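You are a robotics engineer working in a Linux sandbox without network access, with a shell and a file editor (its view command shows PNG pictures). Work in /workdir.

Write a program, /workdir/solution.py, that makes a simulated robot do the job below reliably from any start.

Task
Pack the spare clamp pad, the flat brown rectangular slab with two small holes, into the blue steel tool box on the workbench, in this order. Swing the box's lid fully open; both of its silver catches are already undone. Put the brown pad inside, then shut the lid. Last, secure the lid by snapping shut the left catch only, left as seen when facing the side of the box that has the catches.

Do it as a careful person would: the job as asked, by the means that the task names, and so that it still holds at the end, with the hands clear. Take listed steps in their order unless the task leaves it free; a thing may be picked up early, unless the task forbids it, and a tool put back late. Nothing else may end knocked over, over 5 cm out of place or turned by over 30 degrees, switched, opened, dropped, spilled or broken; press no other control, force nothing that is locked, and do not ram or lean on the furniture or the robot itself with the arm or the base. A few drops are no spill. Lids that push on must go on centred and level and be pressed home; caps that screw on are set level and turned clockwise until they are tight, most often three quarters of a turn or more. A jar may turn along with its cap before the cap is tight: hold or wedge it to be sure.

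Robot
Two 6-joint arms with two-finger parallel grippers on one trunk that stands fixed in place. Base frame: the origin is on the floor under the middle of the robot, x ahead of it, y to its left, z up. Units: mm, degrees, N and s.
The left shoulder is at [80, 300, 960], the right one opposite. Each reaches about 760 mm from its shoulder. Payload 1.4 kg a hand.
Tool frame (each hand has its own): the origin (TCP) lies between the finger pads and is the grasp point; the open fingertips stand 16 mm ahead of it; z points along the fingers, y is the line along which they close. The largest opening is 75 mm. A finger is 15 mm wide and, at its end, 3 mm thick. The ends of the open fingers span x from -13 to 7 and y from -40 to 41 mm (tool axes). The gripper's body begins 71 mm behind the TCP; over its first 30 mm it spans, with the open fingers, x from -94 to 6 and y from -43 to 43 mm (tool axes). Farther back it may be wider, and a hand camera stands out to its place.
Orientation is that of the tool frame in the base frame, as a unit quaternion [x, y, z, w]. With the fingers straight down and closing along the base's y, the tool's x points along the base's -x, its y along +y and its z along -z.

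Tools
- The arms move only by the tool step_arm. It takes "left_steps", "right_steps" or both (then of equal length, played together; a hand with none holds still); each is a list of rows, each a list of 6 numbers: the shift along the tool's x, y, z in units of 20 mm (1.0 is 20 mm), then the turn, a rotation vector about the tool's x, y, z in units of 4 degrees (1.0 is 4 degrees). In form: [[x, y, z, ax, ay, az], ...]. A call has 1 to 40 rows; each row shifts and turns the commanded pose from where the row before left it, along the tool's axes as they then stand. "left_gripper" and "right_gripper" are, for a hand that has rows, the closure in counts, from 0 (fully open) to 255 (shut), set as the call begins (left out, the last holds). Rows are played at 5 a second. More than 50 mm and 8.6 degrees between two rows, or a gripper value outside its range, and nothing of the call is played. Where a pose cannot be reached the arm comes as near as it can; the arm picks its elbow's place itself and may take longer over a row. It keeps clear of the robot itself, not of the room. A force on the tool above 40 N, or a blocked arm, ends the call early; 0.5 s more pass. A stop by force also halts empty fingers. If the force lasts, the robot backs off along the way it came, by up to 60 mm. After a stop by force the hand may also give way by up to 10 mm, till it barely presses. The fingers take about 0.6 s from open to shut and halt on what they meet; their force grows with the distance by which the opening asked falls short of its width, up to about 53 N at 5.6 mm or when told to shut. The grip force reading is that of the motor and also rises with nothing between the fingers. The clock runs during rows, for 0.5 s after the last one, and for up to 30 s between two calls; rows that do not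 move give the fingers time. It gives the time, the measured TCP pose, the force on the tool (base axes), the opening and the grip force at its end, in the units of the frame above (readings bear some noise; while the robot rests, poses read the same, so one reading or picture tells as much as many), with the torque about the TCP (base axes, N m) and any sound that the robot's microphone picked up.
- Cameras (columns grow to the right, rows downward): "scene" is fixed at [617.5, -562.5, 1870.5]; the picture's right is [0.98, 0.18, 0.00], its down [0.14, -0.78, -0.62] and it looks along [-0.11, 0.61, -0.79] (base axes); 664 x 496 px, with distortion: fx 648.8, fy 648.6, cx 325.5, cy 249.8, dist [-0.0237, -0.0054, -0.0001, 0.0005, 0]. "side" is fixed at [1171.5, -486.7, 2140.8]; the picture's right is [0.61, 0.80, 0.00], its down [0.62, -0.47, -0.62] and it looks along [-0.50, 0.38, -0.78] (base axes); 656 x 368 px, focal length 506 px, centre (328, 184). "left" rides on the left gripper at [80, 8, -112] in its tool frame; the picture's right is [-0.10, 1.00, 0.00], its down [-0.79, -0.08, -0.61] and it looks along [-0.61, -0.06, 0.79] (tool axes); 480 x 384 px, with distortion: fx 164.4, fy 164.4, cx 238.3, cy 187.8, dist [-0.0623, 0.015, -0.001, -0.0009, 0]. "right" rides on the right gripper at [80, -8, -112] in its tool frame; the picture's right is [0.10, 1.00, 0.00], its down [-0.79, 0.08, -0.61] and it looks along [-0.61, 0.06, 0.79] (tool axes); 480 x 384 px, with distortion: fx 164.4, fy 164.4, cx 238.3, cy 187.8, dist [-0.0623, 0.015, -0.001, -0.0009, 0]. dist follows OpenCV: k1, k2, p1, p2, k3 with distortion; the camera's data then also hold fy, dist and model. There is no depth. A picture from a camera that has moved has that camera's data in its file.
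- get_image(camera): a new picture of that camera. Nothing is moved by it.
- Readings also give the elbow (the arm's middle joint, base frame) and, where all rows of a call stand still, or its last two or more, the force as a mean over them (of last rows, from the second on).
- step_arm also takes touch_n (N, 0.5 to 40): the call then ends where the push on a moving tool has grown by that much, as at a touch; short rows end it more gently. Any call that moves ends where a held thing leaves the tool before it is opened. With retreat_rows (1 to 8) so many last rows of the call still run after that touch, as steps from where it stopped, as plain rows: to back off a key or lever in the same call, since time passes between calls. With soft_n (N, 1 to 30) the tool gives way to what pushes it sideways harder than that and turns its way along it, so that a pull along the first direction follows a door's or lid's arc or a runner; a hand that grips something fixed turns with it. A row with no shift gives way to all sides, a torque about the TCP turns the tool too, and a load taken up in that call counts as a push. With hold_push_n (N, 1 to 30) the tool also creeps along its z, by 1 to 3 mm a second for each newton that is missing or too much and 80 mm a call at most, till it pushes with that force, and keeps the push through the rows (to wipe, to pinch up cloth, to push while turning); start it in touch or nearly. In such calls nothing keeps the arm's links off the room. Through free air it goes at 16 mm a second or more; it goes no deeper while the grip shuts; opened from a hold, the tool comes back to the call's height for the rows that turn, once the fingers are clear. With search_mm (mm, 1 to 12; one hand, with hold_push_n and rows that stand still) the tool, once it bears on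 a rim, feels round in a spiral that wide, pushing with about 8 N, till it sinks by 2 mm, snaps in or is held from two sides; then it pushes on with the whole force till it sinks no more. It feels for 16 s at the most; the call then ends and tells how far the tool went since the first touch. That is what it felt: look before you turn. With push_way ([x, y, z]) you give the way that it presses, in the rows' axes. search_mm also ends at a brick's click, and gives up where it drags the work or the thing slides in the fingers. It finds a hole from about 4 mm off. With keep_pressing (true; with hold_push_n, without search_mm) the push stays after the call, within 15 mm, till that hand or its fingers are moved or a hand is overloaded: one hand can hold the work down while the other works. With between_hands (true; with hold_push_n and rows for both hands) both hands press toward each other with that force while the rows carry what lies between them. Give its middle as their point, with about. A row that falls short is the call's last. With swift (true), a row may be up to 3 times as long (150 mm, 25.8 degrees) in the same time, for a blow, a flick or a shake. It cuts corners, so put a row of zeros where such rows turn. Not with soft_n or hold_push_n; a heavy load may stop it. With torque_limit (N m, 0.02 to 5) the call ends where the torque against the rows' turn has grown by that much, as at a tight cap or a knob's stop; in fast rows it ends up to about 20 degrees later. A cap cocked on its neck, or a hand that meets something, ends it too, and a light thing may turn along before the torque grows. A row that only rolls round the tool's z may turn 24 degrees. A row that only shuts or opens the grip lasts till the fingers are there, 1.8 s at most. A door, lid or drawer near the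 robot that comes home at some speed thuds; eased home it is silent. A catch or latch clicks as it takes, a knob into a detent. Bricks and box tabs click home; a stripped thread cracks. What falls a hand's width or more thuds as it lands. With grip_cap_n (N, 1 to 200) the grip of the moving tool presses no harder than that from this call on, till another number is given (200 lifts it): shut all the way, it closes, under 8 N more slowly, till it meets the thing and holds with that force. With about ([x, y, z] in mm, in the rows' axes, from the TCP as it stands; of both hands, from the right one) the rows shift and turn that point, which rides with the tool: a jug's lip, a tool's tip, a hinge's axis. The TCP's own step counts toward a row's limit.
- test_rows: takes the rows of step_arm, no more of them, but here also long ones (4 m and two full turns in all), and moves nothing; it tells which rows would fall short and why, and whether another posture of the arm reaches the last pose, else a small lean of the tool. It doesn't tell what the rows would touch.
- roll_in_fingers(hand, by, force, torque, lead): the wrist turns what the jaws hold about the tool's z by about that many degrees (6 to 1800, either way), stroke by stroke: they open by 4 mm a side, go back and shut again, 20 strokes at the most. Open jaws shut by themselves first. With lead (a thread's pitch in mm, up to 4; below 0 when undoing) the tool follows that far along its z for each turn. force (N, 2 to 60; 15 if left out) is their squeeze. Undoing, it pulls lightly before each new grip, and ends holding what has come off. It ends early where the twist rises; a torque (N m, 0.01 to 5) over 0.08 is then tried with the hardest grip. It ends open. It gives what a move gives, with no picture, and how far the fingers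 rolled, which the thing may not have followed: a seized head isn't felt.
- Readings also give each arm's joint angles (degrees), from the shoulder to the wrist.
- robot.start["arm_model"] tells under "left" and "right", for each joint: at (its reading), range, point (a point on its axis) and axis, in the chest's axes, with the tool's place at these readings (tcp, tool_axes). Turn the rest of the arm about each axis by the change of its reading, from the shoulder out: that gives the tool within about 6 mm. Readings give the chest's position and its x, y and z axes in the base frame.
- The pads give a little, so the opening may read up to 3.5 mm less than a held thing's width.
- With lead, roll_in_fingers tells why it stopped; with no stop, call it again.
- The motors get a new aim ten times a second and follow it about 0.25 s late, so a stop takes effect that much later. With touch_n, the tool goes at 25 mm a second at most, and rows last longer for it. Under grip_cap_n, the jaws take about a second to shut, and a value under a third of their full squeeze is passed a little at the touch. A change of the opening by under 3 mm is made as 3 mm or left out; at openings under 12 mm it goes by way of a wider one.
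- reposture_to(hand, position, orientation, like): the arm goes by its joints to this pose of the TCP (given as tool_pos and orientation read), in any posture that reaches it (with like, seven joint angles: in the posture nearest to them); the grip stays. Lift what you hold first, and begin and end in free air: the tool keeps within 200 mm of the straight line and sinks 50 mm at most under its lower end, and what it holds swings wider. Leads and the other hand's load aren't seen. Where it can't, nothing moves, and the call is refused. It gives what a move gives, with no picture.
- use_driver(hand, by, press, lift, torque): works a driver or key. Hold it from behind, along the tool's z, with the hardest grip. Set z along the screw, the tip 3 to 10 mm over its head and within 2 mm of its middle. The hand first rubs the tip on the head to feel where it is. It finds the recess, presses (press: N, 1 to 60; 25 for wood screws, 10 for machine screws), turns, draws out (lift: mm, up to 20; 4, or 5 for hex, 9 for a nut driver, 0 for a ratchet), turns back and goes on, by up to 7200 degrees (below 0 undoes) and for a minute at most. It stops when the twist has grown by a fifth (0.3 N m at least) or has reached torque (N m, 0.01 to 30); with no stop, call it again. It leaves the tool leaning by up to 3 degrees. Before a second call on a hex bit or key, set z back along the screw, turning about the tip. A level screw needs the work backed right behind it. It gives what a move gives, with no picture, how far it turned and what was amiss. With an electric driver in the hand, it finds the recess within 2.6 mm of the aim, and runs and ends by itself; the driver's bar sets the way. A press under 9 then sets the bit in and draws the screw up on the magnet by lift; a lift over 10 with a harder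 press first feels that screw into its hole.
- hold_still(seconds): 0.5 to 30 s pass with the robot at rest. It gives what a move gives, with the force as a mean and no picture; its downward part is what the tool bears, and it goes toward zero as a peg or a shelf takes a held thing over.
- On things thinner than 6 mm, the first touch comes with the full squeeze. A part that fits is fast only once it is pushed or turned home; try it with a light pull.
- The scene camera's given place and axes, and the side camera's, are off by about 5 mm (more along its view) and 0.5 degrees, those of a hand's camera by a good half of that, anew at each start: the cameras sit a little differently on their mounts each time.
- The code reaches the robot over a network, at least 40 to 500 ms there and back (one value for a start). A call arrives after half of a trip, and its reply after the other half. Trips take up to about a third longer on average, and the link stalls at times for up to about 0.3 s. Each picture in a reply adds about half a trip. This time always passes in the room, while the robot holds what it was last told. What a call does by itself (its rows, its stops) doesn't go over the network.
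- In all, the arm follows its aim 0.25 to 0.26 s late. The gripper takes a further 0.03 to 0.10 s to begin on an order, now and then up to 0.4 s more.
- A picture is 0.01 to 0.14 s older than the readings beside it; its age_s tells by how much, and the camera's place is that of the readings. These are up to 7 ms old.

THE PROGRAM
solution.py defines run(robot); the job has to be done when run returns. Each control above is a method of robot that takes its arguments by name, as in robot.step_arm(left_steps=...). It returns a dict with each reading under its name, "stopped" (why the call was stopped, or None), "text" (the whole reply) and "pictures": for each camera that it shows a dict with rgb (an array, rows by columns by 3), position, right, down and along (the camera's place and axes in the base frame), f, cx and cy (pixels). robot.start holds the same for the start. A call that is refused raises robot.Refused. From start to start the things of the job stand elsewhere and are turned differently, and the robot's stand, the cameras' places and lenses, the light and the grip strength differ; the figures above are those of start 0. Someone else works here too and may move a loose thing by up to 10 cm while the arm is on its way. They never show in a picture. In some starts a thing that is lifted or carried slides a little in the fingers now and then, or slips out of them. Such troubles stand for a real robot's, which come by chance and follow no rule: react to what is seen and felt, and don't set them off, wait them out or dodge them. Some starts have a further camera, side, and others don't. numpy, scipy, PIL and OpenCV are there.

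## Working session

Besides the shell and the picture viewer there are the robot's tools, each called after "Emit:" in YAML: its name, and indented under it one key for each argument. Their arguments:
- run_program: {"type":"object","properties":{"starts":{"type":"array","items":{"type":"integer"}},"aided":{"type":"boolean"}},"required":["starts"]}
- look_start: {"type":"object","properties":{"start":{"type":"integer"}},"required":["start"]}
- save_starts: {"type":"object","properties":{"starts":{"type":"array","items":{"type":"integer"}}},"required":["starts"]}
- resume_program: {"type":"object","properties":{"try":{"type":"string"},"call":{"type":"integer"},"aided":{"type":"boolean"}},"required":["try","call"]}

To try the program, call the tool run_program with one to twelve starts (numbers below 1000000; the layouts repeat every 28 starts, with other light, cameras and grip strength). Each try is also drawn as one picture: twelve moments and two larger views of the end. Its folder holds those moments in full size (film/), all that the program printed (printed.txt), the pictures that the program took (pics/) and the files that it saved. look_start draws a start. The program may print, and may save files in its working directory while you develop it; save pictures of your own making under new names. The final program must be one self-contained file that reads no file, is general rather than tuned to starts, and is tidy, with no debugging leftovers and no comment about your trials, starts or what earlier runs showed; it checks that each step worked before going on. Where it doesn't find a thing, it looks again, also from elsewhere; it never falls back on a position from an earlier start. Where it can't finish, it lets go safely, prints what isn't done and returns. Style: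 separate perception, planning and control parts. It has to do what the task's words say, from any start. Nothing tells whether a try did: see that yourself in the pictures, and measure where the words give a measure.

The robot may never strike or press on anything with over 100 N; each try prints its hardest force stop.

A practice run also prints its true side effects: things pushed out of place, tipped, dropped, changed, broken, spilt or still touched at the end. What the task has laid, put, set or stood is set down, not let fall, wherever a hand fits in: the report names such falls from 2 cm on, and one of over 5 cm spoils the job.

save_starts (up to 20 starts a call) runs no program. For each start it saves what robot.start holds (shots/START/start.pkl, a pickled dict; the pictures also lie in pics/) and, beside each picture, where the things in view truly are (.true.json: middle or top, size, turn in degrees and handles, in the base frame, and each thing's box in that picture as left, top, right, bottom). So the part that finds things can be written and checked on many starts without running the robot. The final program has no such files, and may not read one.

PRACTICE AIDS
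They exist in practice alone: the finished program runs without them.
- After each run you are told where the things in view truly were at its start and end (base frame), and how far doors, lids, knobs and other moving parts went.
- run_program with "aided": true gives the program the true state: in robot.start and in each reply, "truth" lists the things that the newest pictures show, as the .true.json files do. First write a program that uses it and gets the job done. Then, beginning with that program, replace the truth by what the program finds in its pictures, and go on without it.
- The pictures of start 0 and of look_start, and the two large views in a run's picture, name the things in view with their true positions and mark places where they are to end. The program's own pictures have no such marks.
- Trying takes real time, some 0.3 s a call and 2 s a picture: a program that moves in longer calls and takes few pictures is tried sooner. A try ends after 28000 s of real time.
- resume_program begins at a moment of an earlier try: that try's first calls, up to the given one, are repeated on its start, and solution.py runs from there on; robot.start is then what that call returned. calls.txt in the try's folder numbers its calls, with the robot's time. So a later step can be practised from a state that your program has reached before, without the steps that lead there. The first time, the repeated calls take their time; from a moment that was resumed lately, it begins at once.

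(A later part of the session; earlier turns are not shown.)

```bash
cd /workdir; mkdir -p dev view; cat > dev/common.py <<'E'
import pickle, json, glob, numpy as np, cv2
def load(s):
    d=pickle.load(open(f'/workdir/shots/{s}/start.pkl','rb'))
    T={}
    for f in sorted(glob.glob(f'/workdir/shots/{s}/pics/*.true.json')):
        for t in json.load(open(f))['things']:
            T.setdefault(t['name'],t)
    return d,T
def save(path,rgb): cv2.imwrite(path,cv2.cvtColor(np.ascontiguousarray(rgb),cv2.COLOR_RGB2BGR))
def grid(ims,cols):
    h=max(i.shape[0] for i in ims); w=max(i.shape[1] for i in ims)
    rows=(len(ims)+cols-1)//cols
    G=np.zeros((rows*h,cols*w,3),np.uint8)
    for k,i in enumerate(ims):
        G[k//cols*h:k//cols*h+i.shape[0],k%cols*w:k%cols*w+i.shape[1]]=i
    return G
E
cd dev; python3 -c "
from common import *
for s in range(40):
    d,T=load(s)
    b=T['tool box'];p=T['spare clamp pad'];c=T['tool box left catch'];l=T['tool box lid']
    print(s,'box',b['centre'],b['size'],b['yaw'],'pad',p['centre'],p['size'],p['yaw'],'catch',c['pivot'],c['axis'],c['now'],'lid',l['shut_open'], 'cam',d['pictures']['scene']['position'],d['pictures']['scene']['f'],d['pictures']['scene']['rgb'].shape, d['chest position'], list(d['pictures']))
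for s in range(40):
    d,T=load(s)
    print(s,d['left_tool_pos'],d['right_tool_pos'],d['pictures']['side']['position'],d['pictures']['left']['f'],d['pictures']['left']['rgb'].shape,sorted(T))
for k in range(5):
    ims=[]
    for s in range(k*6,k*6+6):
        d,T=load(s); im=d['pictures']['scene']['rgb'].copy(); cv2.putText(im,str(s),(5,25),0,0.9,(255,255,0),2); ims.append(im)
    save(f'../view/scenes{k}.png',grid(ims,3))
"
```

```text
0 box [655.0, 41.0, 962.0] [380.0, 190.0, 125.0] 0.0 pad [582.0, -142.0, 909.0] [120.0, 62.0, 18.0] -1.0 catch [545.0, -54.0, 989.0] [0.0, -1.0, 0.0] 80.0 lid [0.0, 100.0] cam [ 617.5 -562.5 1870.5] 648.8 (496, 664, 3) [-0.1, -0.0, 959.9] ['scene', 'right', 'left', 'side']
1 box [655.0, 241.0, 962.0] [380.0, 190.0, 125.0] 0.0 pad [559.0, 79.0, 909.0] [120.0, 62.0, 18.0] 152.0 catch [545.0, 146.0, 989.0] [0.0, -1.0, 0.0] 80.0 lid [0.0, 100.0] cam [ 259.6 -587.7 1789.7] 412.9 (496, 664, 3) [0.2, -0.0, 960.0] ['scene', 'right', 'left', 'side']
2 box [655.0, 141.0, 962.0] [380.0, 190.0, 125.0] 0.0 pad [483.0, -219.0, 909.0] [120.0, 62.0, 18.0] -90.0 catch [545.0, 46.0, 989.0] [0.0, -1.0, 0.0] 80.0 lid [0.0, 100.0] cam [ 852.5 -582.6 1828.5] 565.5 (496, 664, 3) [0.0, 0.2, 960.0] ['scene', 'right', 'left', 'side']
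3 box [655.0, 41.0, 962.0] [380.0, 190.0, 125.0] 0.0 pad [622.0, -179.0, 909.0] [120.0, 62.0, 18.0] -136.0 catch [545.0, -54.0, 989.0] [0.0, -1.0, 0.0] 80.0 lid [0.0, 100.0] cam [ 435.6 -649.7 1783. ] 546.2 (496, 664, 3) [-0.1, 0.0, 960.1] ['scene', 'right', 'left', 'side']
4 box [604.0, 297.0, 971.0] [380.0, 190.0, 125.0] 0.0 pad [530.0, 130.0, 909.0] [120.0, 62.0, 18.0] -128.0 catch [494.0, 205.0, 1006.0] [0.0, -1.0, 0.09] 80.0 lid [0.0, 100.0] cam [ 668.9 -548.1 1899.5] 653.6 (496, 664, 3) [0.0, -0.0, 959.9] ['scene', 'right', 'left', 'side']
5 box [605.0, 91.0, 962.0] [380.0, 190.0, 125.0] 0.0 pad [495.0, -129.0, 909.0] [120.0, 62.0, 18.0] 122.0 catch [495.0, -4.0, 989.0] [0.0, -1.0, 0.0] 80.0 lid [0.0, 100.0] cam [   2.9 -537.6 1718.9] 422.1 (496, 664, 3) [0.3, -0.2, 959.8] ['scene', 'right', 'left', 'side']
6 box [704.0, -4.0, 971.0] [380.0, 190.0, 125.0] -1.0 pad [567.0, -161.0, 909.0] [120.0, 62.0, 18.0] 47.0 catch [593.0, -95.0, 1007.0] [-0.01, -1.0, 0.09] 80.0 lid [0.0, 100.0] cam [  602.6 -1028.9  1911.5] 653.6 (496, 664, 3) [0.1, -0.1, 960.1] ['scene', 'right', 'left', 'side']
7 box [655.0, 41.0, 962.0] [380.0, 190.0, 125.0] 0.0 pad [587.0, -255.0, 909.0] [120.0, 62.0, 18.0] -9.0 catch [545.0, -54.0, 989.0] [0.0, -1.0, 0.0] 80.0 lid [0.0, 100.0] cam [ 976.  -409.7 1850.1] 527.1 (496, 664, 3) [0.2, -0.1, 960.0] ['scene', 'right', 'left', 'side']
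8 box [655.0, 141.0, 962.0] [380.0, 190.0, 125.0] 0.0 pad [608.0, -66.0, 909.0] [120.0, 62.0, 18.0] -159.0 catch [545.0, 46.0, 989.0] [0.0, -1.0, 0.0] 80.0 lid [0.0, 100.0] cam [  62.1 -701.9 2134.3] 630.6 (496, 664, 3) [0.0, -0.1, 960.0] ['scene', 'right', 'left', 'side']
9 box [655.0, 41.0, 962.0] [380.0, 190.0, 125.0] 0.0 pad [518.0, -153.0, 909.0] [120.0, 62.0, 18.0] -113.0 catch [545.0, -54.0, 989.0] [0.0, -1.0, 0.0] 80.0 lid [0.0, 100.0] cam [ 375.2 -502.6 1897.1] 612.9 (496, 664, 3) [-0.1, -0.0, 960.0] ['scene', 'right', 'left', 'side']
10 box [605.0, 91.0, 962.0] [380.0, 190.0, 125.0] 0.0 pad [520.0, -228.0, 909.0] [120.0, 62.0, 18.0] 118.0 catch [495.0, -4.0, 989.0] [0.0, -1.0, 0.0] 80.0 lid [0.0, 100.0] cam [ 160.5 -880.9 2011. ] 620.3 (496, 664, 3) [-0.0, 0.2, 960.1] ['scene', 'right', 'left', 'side']
11 box [655.0, 41.0, 962.0] [380.0, 190.0, 125.0] 0.0 pad [613.0, -180.0, 909.0] [120.0, 62.0, 18.0] -109.0 catch [545.0, -54.0, 989.0] [0.0, -1.0, 0.0] 80.0 lid [0.0, 100.0] cam [  15.3 -738.3 2024.2] 637.0 (496, 664, 3) [0.1, 0.0, 959.9] ['scene', 'right', 'left', 'side']
12 box [605.0, 91.0, 962.0] [380.0, 190.0, 125.0] 0.0 pad [540.0, -194.0, 909.0] [120.0, 62.0, 18.0] 88.0 catch [495.0, -4.0, 989.0] [0.0, -1.0, 0.0] 80.0 lid [0.0, 100.0] cam [ 221.3 -607.4 1794.4] 440.3 (496, 664, 3) [0.0, 0.0, 959.8] ['scene', 'right', 'left', 'side']
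13 box [655.0, 141.0, 962.0] [380.0, 190.0, 125.0] 0.0 pad [606.0, -76.0, 909.0] [120.0, 62.0, 18.0] 6.0 catch [545.0, 46.0, 989.0] [0.0, -1.0, 0.0] 80.0 lid [0.0, 100.0] cam [ 184.6 -459.4 1901.4] 459.7 (496, 664, 3) [-0.1, 0.1, 959.9] ['scene', 'right', 'left', 'side']
14 box [605.0, 91.0, 962.0] [380.0, 190.0, 125.0] 0.0 pad [479.0, -203.0, 909.0] [120.0, 62.0, 18.0] -124.0 catch [495.0, -4.0, 989.0] [0.0, -1.0, 0.0] 80.0 lid [0.0, 100.0] cam [ 944.8 -433.7 1844.6] 573.0 (496, 664, 3) [0.2, 0.2, 960.1] ['scene', 'right', 'left', 'side']
15 box [655.0, 41.0, 962.0] [380.0, 190.0, 125.0] 0.0 pad [614.0, -207.0, 909.0] [120.0, 62.0, 18.0] -151.0 catch [545.0, -54.0, 989.0] [0.0, -1.0, 0.0] 80.0 lid [0.0, 100.0] cam [ 250.8 -466.1 1881.5] 481.9 (496, 664, 3) [-0.1, -0.0, 960.0] ['scene', 'right', 'left', 'side']
16 box [605.0, 41.0, 962.0] [380.0, 190.0, 125.0] 0.0 pad [458.0, -248.0, 909.0] [120.0, 62.0, 18.0] 129.0 catch [495.0, -54.0, 989.0] [0.0, -1.0, 0.0] 80.0 lid [0.0, 100.0] cam [ 418.  -773.3 1672.5] 478.3 (496, 664, 3) [-0.0, 0.1, 960.0] ['scene', 'right', 'left', 'side']
17 box [605.0, 91.0, 962.0] [380.0, 190.0, 125.0] 0.0 pad [518.0, -171.0, 909.0] [120.0, 62.0, 18.0] 110.0 catch [495.0, -4.0, 989.0] [0.0, -1.0, 0.0] 80.0 lid [0.0, 100.0] cam [ 264.6 -696.2 1710.5] 434.8 (496, 664, 3) [0.1, -0.2, 959.9] ['scene', 'right', 'left', 'side']
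18 box [655.0, 141.0, 962.0] [380.0, 190.0, 125.0] 0.0 pad [562.0, -209.0, 909.0] [120.0, 62.0, 18.0] -4.0 catch [545.0, 46.0, 989.0] [0.0, -1.0, 0.0] 80.0 lid [0.0, 100.0] cam [ 856.8 -688.9 1726.9] 519.3 (496, 664, 3) [-0.0, 0.1, 960.0] ['scene', 'right', 'left', 'side']
19 box [655.0, 41.0, 962.0] [380.0, 190.0, 125.0] 0.0 pad [513.0, -162.0, 909.0] [120.0, 62.0, 18.0] 56.0 catch [545.0, -54.0, 989.0] [0.0, -1.0, 0.0] 80.0 lid [0.0, 100.0] cam [ 830.1 -608.9 1769.6] 571.9 (496, 664, 3) [-0.0, 0.2, 960.1] ['scene', 'right', 'left', 'side']
20 box [605.0, 41.0, 962.0] [380.0, 190.0, 125.0] 0.0 pad [466.0, -232.0, 909.0] [120.0, 62.0, 18.0] 139.0 catch [495.0, -54.0, 989.0] [0.0, -1.0, 0.0] 80.0 lid [0.0, 100.0] cam [ 402.3 -795.  1610.1] 479.5 (496, 664, 3) [-0.0, 0.1, 960.1] ['scene', 'right', 'left', 'side']
21 box [655.0, 141.0, 962.0] [380.0, 190.0, 125.0] 0.0 pad [539.0, -179.0, 909.0] [120.0, 62.0, 18.0] -109.0 catch [545.0, 46.0, 989.0] [0.0, -1.0, 0.0] 80.0 lid [0.0, 100.0] cam [ 230.4 -428.8 1940.8] 471.8 (496, 664, 3) [-0.0, -0.0, 960.0] ['scene', 'right', 'left', 'side']
22 box [655.0, 41.0, 962.0] [380.0, 190.0, 125.0] 0.0 pad [526.0, -224.0, 909.0] [120.0, 62.0, 18.0] 34.0 catch [545.0, -54.0, 989.0] [0.0, -1.0, 0.0] 80.0 lid [0.0, 100.0] cam [ 984.3 -404.5 1848.6] 560.4 (496, 664, 3) [-0.1, 0.1, 960.2] ['scene', 'right', 'left', 'side']
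23 box [655.0, 141.0, 962.0] [380.0, 190.0, 125.0] 0.0 pad [581.0, -38.0, 909.0] [120.0, 62.0, 18.0] 178.0 catch [545.0, 46.0, 989.0] [0.0, -1.0, 0.0] 80.0 lid [0.0, 100.0] cam [ 475.1 -841.8 2142.4] 653.6 (496, 664, 3) [0.0, 0.1, 960.0] ['scene', 'right', 'left', 'side']
24 box [655.0, 0.0, 972.0] [380.0, 190.0, 125.0] -1.0 pad [539.0, -120.0, 909.0] [120.0, 62.0, 18.0] -164.0 catch [543.0, -89.0, 1009.0] [-0.02, -0.99, 0.11] 79.8 lid [0.0, 100.0] cam [ 232.3 -605.5 1755.6] 456.7 (496, 664, 3) [-0.0, 0.1, 960.1] ['scene', 'right', 'left', 'side']
25 box [705.0, 91.0, 962.0] [380.0, 190.0, 125.0] 0.0 pad [656.0, -113.0, 909.0] [120.0, 62.0, 18.0] 23.0 catch [595.0, -4.0, 989.0] [0.0, -1.0, 0.0] 80.0 lid [0.0, 100.0] cam [ 239.5 -593.2 1772.2] 429.7 (496, 664, 3) [-0.1, -0.1, 960.0] ['scene', 'right', 'left', 'side']
26 box [655.0, -59.0, 962.0] [380.0, 190.0, 125.0] 0.0 pad [608.0, -248.0, 909.0] [120.0, 62.0, 18.0] -164.0 catch [545.0, -154.0, 989.0] [0.0, -1.0, 0.0] 80.0 lid [0.0, 100.0] cam [ 923.3 -456.4 1851.5] 533.6 (496, 664, 3) [-0.2, 0.1, 960.0] ['scene', 'right', 'left', 'side']
27 box [605.0, 141.0, 962.0] [380.0, 190.0, 125.0] 0.0 pad [563.0, -167.0, 909.0] [120.0, 62.0, 18.0] 109.0 catch [495.0, 46.0, 989.0] [0.0, -1.0, 0.0] 80.0 lid [0.0, 100.0] cam [ 144.5 -649.4 2198.2] 626.7 (496, 664, 3) [-0.0, -0.0, 960.3] ['scene', 'right', 'left', 'side']
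28 box [655.0, 41.0, 962.0] [380.0, 190.0, 125.0] 0.0 pad [582.0, -142.0, 909.0] [120.0, 62.0, 18.0] -1.0 catch [545.0, -54.0, 989.0] [0.0, -1.0, 0.0] 80.0 lid [0.0, 100.0] cam [ 749.2 -529.  1871.6] 631.1 (496, 664, 3) [-0.1, 0.1, 960.0] ['scene', 'right', 'left', 'side']
29 box [655.0, 241.0, 962.0] [380.0, 190.0, 125.0] 0.0 pad [559.0, 79.0, 909.0] [120.0, 62.0, 18.0] 152.0 catch [545.0, 146.0, 989.0] [0.0, -1.0, 0.0] 80.0 lid [0.0, 100.0] cam [ 716.5 -507.6 1904.6] 653.6 (496, 664, 3) [-0.2, -0.1, 960.0] ['scene', 'right', 'left', 'side']
30 box [655.0, 141.0, 962.0] [380.0, 190.0, 125.0] 0.0 pad [483.0, -219.0, 909.0] [120.0, 62.0, 18.0] -90.0 catch [545.0, 46.0, 989.0] [0.0, -1.0, 0.0] 80.0 lid [0.0, 100.0] cam [ 308.2 -644.4 1804.1] 490.0 (496, 664, 3) [-0.1, -0.0, 960.2] ['scene', 'right', 'left', 'side']
31 box [655.0, 41.0, 962.0] [380.0, 190.0, 125.0] 0.0 pad [622.0, -179.0, 909.0] [120.0, 62.0, 18.0] -136.0 catch [545.0, -54.0, 989.0] [0.0, -1.0, 0.0] 80.0 lid [0.0, 100.0] cam [ 149.2 -480.5 1817.9] 456.8 (496, 664, 3) [-0.0, -0.1, 959.8] ['scene', 'right', 'left', 'side']
32 box [604.0, 297.0, 971.0] [380.0, 190.0, 125.0] 0.0 pad [530.0, 130.0, 909.0] [120.0, 62.0, 18.0] -128.0 catch [494.0, 205.0, 1006.0] [0.0, -1.0, 0.09] 80.0 lid [0.0, 100.0] cam [ 723.5 -634.9 1796.5] 653.6 (496, 664, 3) [0.2, -0.1, 960.1] ['scene', 'right', 'left', 'side']
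33 box [605.0, 91.0, 962.0] [380.0, 190.0, 125.0] 0.0 pad [495.0, -129.0, 909.0] [120.0, 62.0, 18.0] 122.0 catch [495.0, -4.0, 989.0] [0.0, -1.0, 0.0] 80.0 lid [0.0, 100.0] cam [  67.5 -487.9 1813.5] 434.2 (496, 664, 3) [0.2, 0.0, 959.8] ['scene', 'right', 'left', 'side']
34 box [704.0, -4.0, 971.0] [380.0, 190.0, 125.0] -1.0 pad [567.0, -161.0, 909.0] [120.0, 62.0, 18.0] 47.0 catch [593.0, -95.0, 1007.0] [-0.01, -1.0, 0.09] 80.0 lid [0.0, 100.0] cam [ 122.  -505.4 1769.8] 446.1 (496, 664, 3) [-0.0, -0.0, 959.9] ['scene', 'right', 'left', 'side']
35 box [655.0, 41.0, 962.0] [380.0, 190.0, 125.0] 0.0 pad [587.0, -255.0, 909.0] [120.0, 62.0, 18.0] -9.0 catch [545.0, -54.0, 989.0] [0.0, -1.0, 0.0] 80.0 lid [0.0, 100.0] cam [ 211.4 -453.6 1871.3] 475.4 (496, 664, 3) [-0.0, 0.1, 960.0] ['scene', 'right', 'left', 'side']
36 box [655.0, 141.0, 962.0] [380.0, 190.0, 125.0] 0.0 pad [608.0, -66.0, 909.0] [120.0, 62.0, 18.0] -159.0 catch [545.0, 46.0, 989.0] [0.0, -1.0, 0.0] 80.0 lid [0.0, 100.0] cam [ 223.5 -724.  2185.3] 641.5 (496, 664, 3) [0.0, 0.0, 960.0] ['scene', 'right', 'left', 'side']
37 box [655.0, 41.0, 962.0] [380.0, 190.0, 125.0] 0.0 pad [518.0, -153.0, 909.0] [120.0, 62.0, 18.0] -113.0 catch [545.0, -54.0, 989.0] [0.0, -1.0, 0.0] 80.0 lid [0.0, 100.0] cam [ 742.3 -513.2 1884.9] 623.8 (496, 664, 3) [-0.1, 0.0, 960.0] ['scene', 'right', 'left', 'side']
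38 box [605.0, 91.0, 962.0] [380.0, 190.0, 125.0] 0.0 pad [520.0, -228.0, 909.0] [120.0, 62.0, 18.0] 118.0 catch [495.0, -4.0, 989.0] [0.0, -1.0, 0.0] 80.0 lid [0.0, 100.0] cam [ 386.5 -983.7 1955.3] 653.6 (496, 664, 3) [-0.0, 0.0, 960.0] ['scene', 'right', 'left', 'side']
39 box [655.0, 41.0, 962.0] [380.0, 190.0, 125.0] 0.0 pad [613.0, -180.0, 909.0] [120.0, 62.0, 18.0] -109.0 catch [545.0, -54.0, 989.0] [0.0, -1.0, 0.0] 80.0 lid [0.0, 100.0] cam [ 203.5 -388.2 1904.9] 635.9 (496, 664, 3) [-0.1, 0.0, 960.1] ['scene', 'right', 'left', 'side']
0 [398.8, 301.5, 885.5] [397.5, -298.9, 884.1] [1171.5 -486.7 2140.8] 164.4 (384, 480, 3) ['bolt', 'left workbench drawer', 'marker pen', 'measuring jug', 'parts scale tare button', 'right workbench drawer', 'spare clamp pad', 'sponge', 'tool box', 'tool box left catch', 'tool box lid', 'washer']
1 [307.2, 298.3, 885.6] [397.5, -298.7, 884.4] [   18.3 -1092.8  2288.8] 164.4 (384, 480, 3) ['bolt', 'measuring jug', 'right workbench drawer', 'spare clamp pad', 'tool box', 'tool box left catch', 'tool box lid', 'washer']
2 [308.2, 298.3, 884.9] [306.7, -298.5, 884.4] [ 122.  -513.1 1828.4] 164.4 (384, 480, 3) ['bolt', 'left workbench drawer', 'marker pen', 'measuring jug', 'right workbench drawer', 'spare clamp pad', 'tool box', 'tool box left catch', 'tool box lid', 'washer']
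3 [396.3, 297.4, 884.7] [396.5, -299.5, 884.3] [ 965.1 -594.  2190.4] 164.4 (384, 480, 3) ['bolt', 'left workbench drawer', 'marker pen', 'parts scale tare button', 'right workbench drawer', 'spare clamp pad', 'sponge', 'tool box', 'tool box left catch', 'tool box lid', 'washer']
4 [237.4, 461.8, 1034.6] [307.2, -300.5, 884.5] [ -49.9  413.4 1899. ] 164.4 (384, 480, 3) ['bolt', 'marker pen', 'measuring jug', 'right workbench drawer', 'spare clamp pad', 'tool box', 'tool box left catch', 'tool box lid', 'washer']
5 [306.6, 298.1, 884.9] [306.3, -299.4, 884.1] [ 805.5 -665.1 1719.1] 164.4 (384, 480, 3) ['bolt', 'left workbench drawer', 'marker pen', 'measuring jug', 'right workbench drawer', 'spare clamp pad', 'sponge', 'tool box', 'tool box left catch', 'tool box lid', 'washer']
6 [397.3, 298.0, 885.3] [397.7, -298.1, 884.1] [1047.2 -445.3 1839.2] 164.4 (384, 480, 3) ['bolt', 'left workbench drawer', 'marker pen', 'parts scale tare button', 'right workbench drawer', 'spare clamp pad', 'sponge', 'tool box', 'tool box left catch', 'tool box lid', 'washer']
7 [397.3, 297.5, 885.6] [397.8, -299.7, 884.2] [ 272.5 -714.4 2159.3] 164.4 (384, 480, 3) ['bolt', 'left workbench drawer', 'marker pen', 'parts scale tare button', 'right workbench drawer', 'spare clamp pad', 'sponge', 'tool box', 'tool box left catch', 'tool box lid', 'washer']
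8 [306.2, 297.6, 884.8] [397.7, -298.5, 884.2] [ 886.2 -522.9 1873.7] 164.4 (384, 480, 3) ['bolt', 'left workbench drawer', 'marker pen', 'measuring jug', 'right workbench drawer', 'spare clamp pad', 'tool box', 'tool box left catch', 'tool box lid', 'washer']
9 [397.3, 297.1, 885.1] [396.3, -298.4, 884.1] [1052.  -175.1 1897. ] 164.4 (384, 480, 3) ['bolt', 'left workbench drawer', 'marker pen', 'parts scale tare button', 'right workbench drawer', 'spare clamp pad', 'sponge', 'tool box', 'tool box left catch', 'tool box lid', 'washer']
10 [306.1, 298.4, 884.7] [306.9, -299.2, 884.4] [ 776.5 -622.5 1779.8] 164.4 (384, 480, 3) ['bolt', 'left workbench drawer', 'marker pen', 'measuring jug', 'right workbench drawer', 'spare clamp pad', 'sponge', 'tool box', 'tool box left catch', 'tool box lid', 'washer']
11 [396.2, 297.4, 884.9] [397.8, -298.0, 884.3] [1027.  -776.8 2024.3] 164.4 (384, 480, 3) ['bolt', 'left workbench drawer', 'marker pen', 'parts scale tare button', 'right workbench drawer', 'spare clamp pad', 'sponge', 'tool box', 'tool box left catch', 'tool box lid', 'washer']
12 [306.1, 297.9, 885.3] [307.1, -297.6, 884.6] [  454.7 -1219.1  2302.3] 164.4 (384, 480, 3) ['bolt', 'left workbench drawer', 'marker pen', 'measuring jug', 'right workbench drawer', 'spare clamp pad', 'sponge', 'tool box', 'tool box left catch', 'tool box lid', 'washer']
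13 [308.6, 298.6, 885.9] [397.4, -299.1, 883.9] [1008.9 -366.4 1901.5] 164.4 (384, 480, 3) ['bolt', 'left workbench drawer', 'marker pen', 'measuring jug', 'right workbench drawer', 'spare clamp pad', 'tool box', 'tool box left catch', 'tool box lid', 'washer']
14 [305.6, 297.7, 885.3] [306.4, -300.3, 884.6] [  67.3 -446.4 1844.6] 164.4 (384, 480, 3) ['bolt', 'left workbench drawer', 'marker pen', 'measuring jug', 'right workbench drawer', 'spare clamp pad', 'sponge', 'tool box', 'tool box left catch', 'tool box lid', 'washer']
15 [397.9, 301.6, 885.2] [397.7, -298.8, 884.4] [  -98.3 -1011.5  2301.7] 164.4 (384, 480, 3) ['bolt', 'left workbench drawer', 'marker pen', 'parts scale tare button', 'right workbench drawer', 'spare clamp pad', 'sponge', 'tool box', 'tool box left catch', 'tool box lid', 'washer']
16 [305.9, 298.5, 885.2] [306.0, -297.7, 884.3] [  350.7 -1401.2  2077. ] 164.4 (384, 480, 3) ['bolt', 'left workbench drawer', 'marker pen', 'measuring jug', 'parts scale tare button', 'right workbench drawer', 'spare clamp pad', 'tool box', 'tool box left catch', 'tool box lid', 'washer']
17 [302.7, 298.3, 894.6] [309.1, -297.7, 884.9] [ 1097.4 -1203.   2149.1] 164.4 (384, 480, 3) ['bolt', 'left workbench drawer', 'marker pen', 'measuring jug', 'right workbench drawer', 'spare clamp pad', 'tool box', 'tool box left catch', 'tool box lid', 'washer']
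18 [304.7, 299.8, 885.1] [397.5, -298.2, 884.0] [  585.7 -1360.7  2167.4] 164.4 (384, 480, 3) ['bolt', 'left workbench drawer', 'marker pen', 'measuring jug', 'right workbench drawer', 'spare clamp pad', 'tool box', 'tool box left catch', 'tool box lid', 'washer']
19 [396.1, 297.4, 886.7] [396.7, -297.8, 884.3] [  95.1 -492.4 1769.5] 164.4 (384, 480, 3) ['bolt', 'left workbench drawer', 'marker pen', 'parts scale tare button', 'right workbench drawer', 'spare clamp pad', 'sponge', 'tool box', 'tool box left catch', 'tool box lid', 'washer']
20 [306.5, 297.8, 884.9] [307.1, -299.8, 884.5] [ 992.5 -631.6 1610.1] 164.4 (384, 480, 3) ['bolt', 'left workbench drawer', 'marker pen', 'measuring jug', 'parts scale tare button', 'right workbench drawer', 'spare clamp pad', 'tool box', 'tool box left catch', 'tool box lid', 'washer']
21 [305.4, 299.0, 887.5] [397.6, -298.2, 884.4] [1010.5 -769.7 2093. ] 164.4 (384, 480, 3) ['bolt', 'left workbench drawer', 'marker pen', 'measuring jug', 'right workbench drawer', 'spare clamp pad', 'tool box', 'tool box left catch', 'tool box lid', 'washer']
22 [397.8, 299.3, 887.5] [395.1, -298.8, 885.6] [ 578.9 -825.4 2110.1] 164.4 (384, 480, 3) ['bolt', 'left workbench drawer', 'marker pen', 'parts scale tare button', 'right workbench drawer', 'spare clamp pad', 'sponge', 'tool box', 'tool box left catch', 'tool box lid', 'washer']
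23 [306.0, 297.9, 885.1] [397.8, -297.1, 884.6] [ 944.8 -471.1 1879.5] 164.4 (384, 480, 3) ['bolt', 'left workbench drawer', 'marker pen', 'measuring jug', 'right workbench drawer', 'spare clamp pad', 'tool box', 'tool box left catch', 'tool box lid', 'washer']
24 [398.0, 297.3, 885.5] [397.8, -299.3, 884.4] [ 945.5 -477.7 1825. ] 164.4 (384, 480, 3) ['bolt', 'left workbench drawer', 'marker pen', 'parts scale tare button', 'right workbench drawer', 'spare clamp pad', 'sponge', 'tool box', 'tool box left catch', 'tool box lid', 'washer']
25 [397.7, 299.7, 885.1] [397.8, -299.4, 884.0] [1010.4 -559.3 1772.3] 164.4 (384, 480, 3) ['bolt', 'left workbench drawer', 'marker pen', 'measuring jug', 'right workbench drawer', 'spare clamp pad', 'sponge', 'tool box', 'tool box left catch', 'tool box lid', 'washer']
26 [397.2, 298.7, 885.3] [397.8, -297.6, 884.2] [  95.7 -370.  1851.7] 164.4 (384, 480, 3) ['bolt', 'left workbench drawer', 'marker pen', 'parts scale', 'parts scale tare button', 'right workbench drawer', 'spare clamp pad', 'tool box', 'tool box left catch', 'tool box lid', 'washer']
27 [306.9, 297.7, 885.1] [306.4, -299.9, 884.4] [ 701.6 -690.  1736.5] 164.4 (384, 480, 3) ['bolt', 'left workbench drawer', 'marker pen', 'measuring jug', 'right workbench drawer', 'spare clamp pad', 'tool box', 'tool box left catch', 'tool box lid', 'washer']
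28 [398.8, 301.6, 885.6] [397.6, -298.8, 884.5] [ 223.8 -716.6 2142.2] 164.4 (384, 480, 3) ['bolt', 'left workbench drawer', 'marker pen', 'parts scale tare button', 'right workbench drawer', 'spare clamp pad', 'sponge', 'tool box', 'tool box left catch', 'tool box lid', 'washer']
29 [307.1, 298.4, 885.9] [397.5, -298.6, 884.4] [ 175.6 -676.  2160.9] 164.4 (384, 480, 3) ['bolt', 'measuring jug', 'right workbench drawer', 'spare clamp pad', 'tool box', 'tool box left catch', 'tool box lid', 'washer']
30 [308.1, 298.0, 885.2] [306.7, -298.5, 884.4] [ 908.3 -784.  2117.1] 164.4 (384, 480, 3) ['bolt', 'left workbench drawer', 'marker pen', 'measuring jug', 'right workbench drawer', 'spare clamp pad', 'tool box', 'tool box left catch', 'tool box lid', 'washer']
31 [396.3, 297.6, 884.7] [396.3, -299.3, 884.3] [1054.9 -159.2 1899.2] 164.4 (384, 480, 3) ['bolt', 'left workbench drawer', 'marker pen', 'measuring jug', 'right workbench drawer', 'spare clamp pad', 'sponge', 'tool box', 'tool box left catch', 'tool box lid', 'washer']
32 [237.5, 461.7, 1034.5] [307.4, -300.4, 884.6] [  377.3 -1209.9  2307.4] 164.4 (384, 480, 3) ['bolt', 'marker pen', 'measuring jug', 'right workbench drawer', 'spare clamp pad', 'tool box', 'tool box left catch', 'tool box lid', 'washer']
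33 [306.8, 298.1, 884.9] [306.3, -299.4, 884.1] [ 986.7 -432.9 1813.7] 164.4 (384, 480, 3) ['bolt', 'left workbench drawer', 'marker pen', 'measuring jug', 'right workbench drawer', 'spare clamp pad', 'sponge', 'tool box', 'tool box left catch', 'tool box lid', 'washer']
34 [397.3, 297.8, 885.1] [397.6, -298.1, 884.2] [ 923.7 -724.4 1630.9] 164.4 (384, 480, 3) ['bolt', 'left workbench drawer', 'marker pen', 'parts scale tare button', 'right workbench drawer', 'spare clamp pad', 'sponge', 'tool box', 'tool box left catch', 'tool box lid', 'washer']
35 [397.5, 297.5, 885.6] [397.6, -300.0, 884.1] [1002.1 -340.2 1871.4] 164.4 (384, 480, 3) ['bolt', 'left workbench drawer', 'marker pen', 'parts scale tare button', 'right workbench drawer', 'spare clamp pad', 'sponge', 'tool box', 'tool box left catch', 'tool box lid', 'washer']
36 [306.1, 297.7, 884.8] [397.8, -298.3, 884.1] [1094.4 -578.8 2185.4] 164.4 (384, 480, 3) ['bolt', 'left workbench drawer', 'marker pen', 'measuring jug', 'right workbench drawer', 'spare clamp pad', 'tool box', 'tool box left catch', 'tool box lid', 'washer']
37 [397.3, 297.1, 884.9] [396.5, -298.5, 884.1] [ 234.7 -694.5 2161.4] 164.4 (384, 480, 3) ['bolt', 'left workbench drawer', 'marker pen', 'measuring jug', 'parts scale tare button', 'right workbench drawer', 'spare clamp pad', 'sponge', 'tool box', 'tool box left catch', 'tool box lid', 'washer']
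38 [306.2, 298.7, 884.9] [307.0, -299.2, 884.4] [  877.9 -1322.9  2104.3] 164.4 (384, 480, 3) ['bolt', 'left workbench drawer', 'marker pen', 'measuring jug', 'right workbench drawer', 'spare clamp pad', 'sponge', 'tool box', 'tool box left catch', 'tool box lid', 'washer']
39 [396.4, 297.3, 885.1] [398.1, -298.0, 884.3] [ 937.9 -347.  1904.8] 164.4 (384, 480, 3) ['bolt', 'left workbench drawer', 'marker pen', 'parts scale tare button', 'right workbench drawer', 'spare clamp pad', 'sponge', 'tool box', 'tool box left catch', 'tool box lid', 'washer']
```

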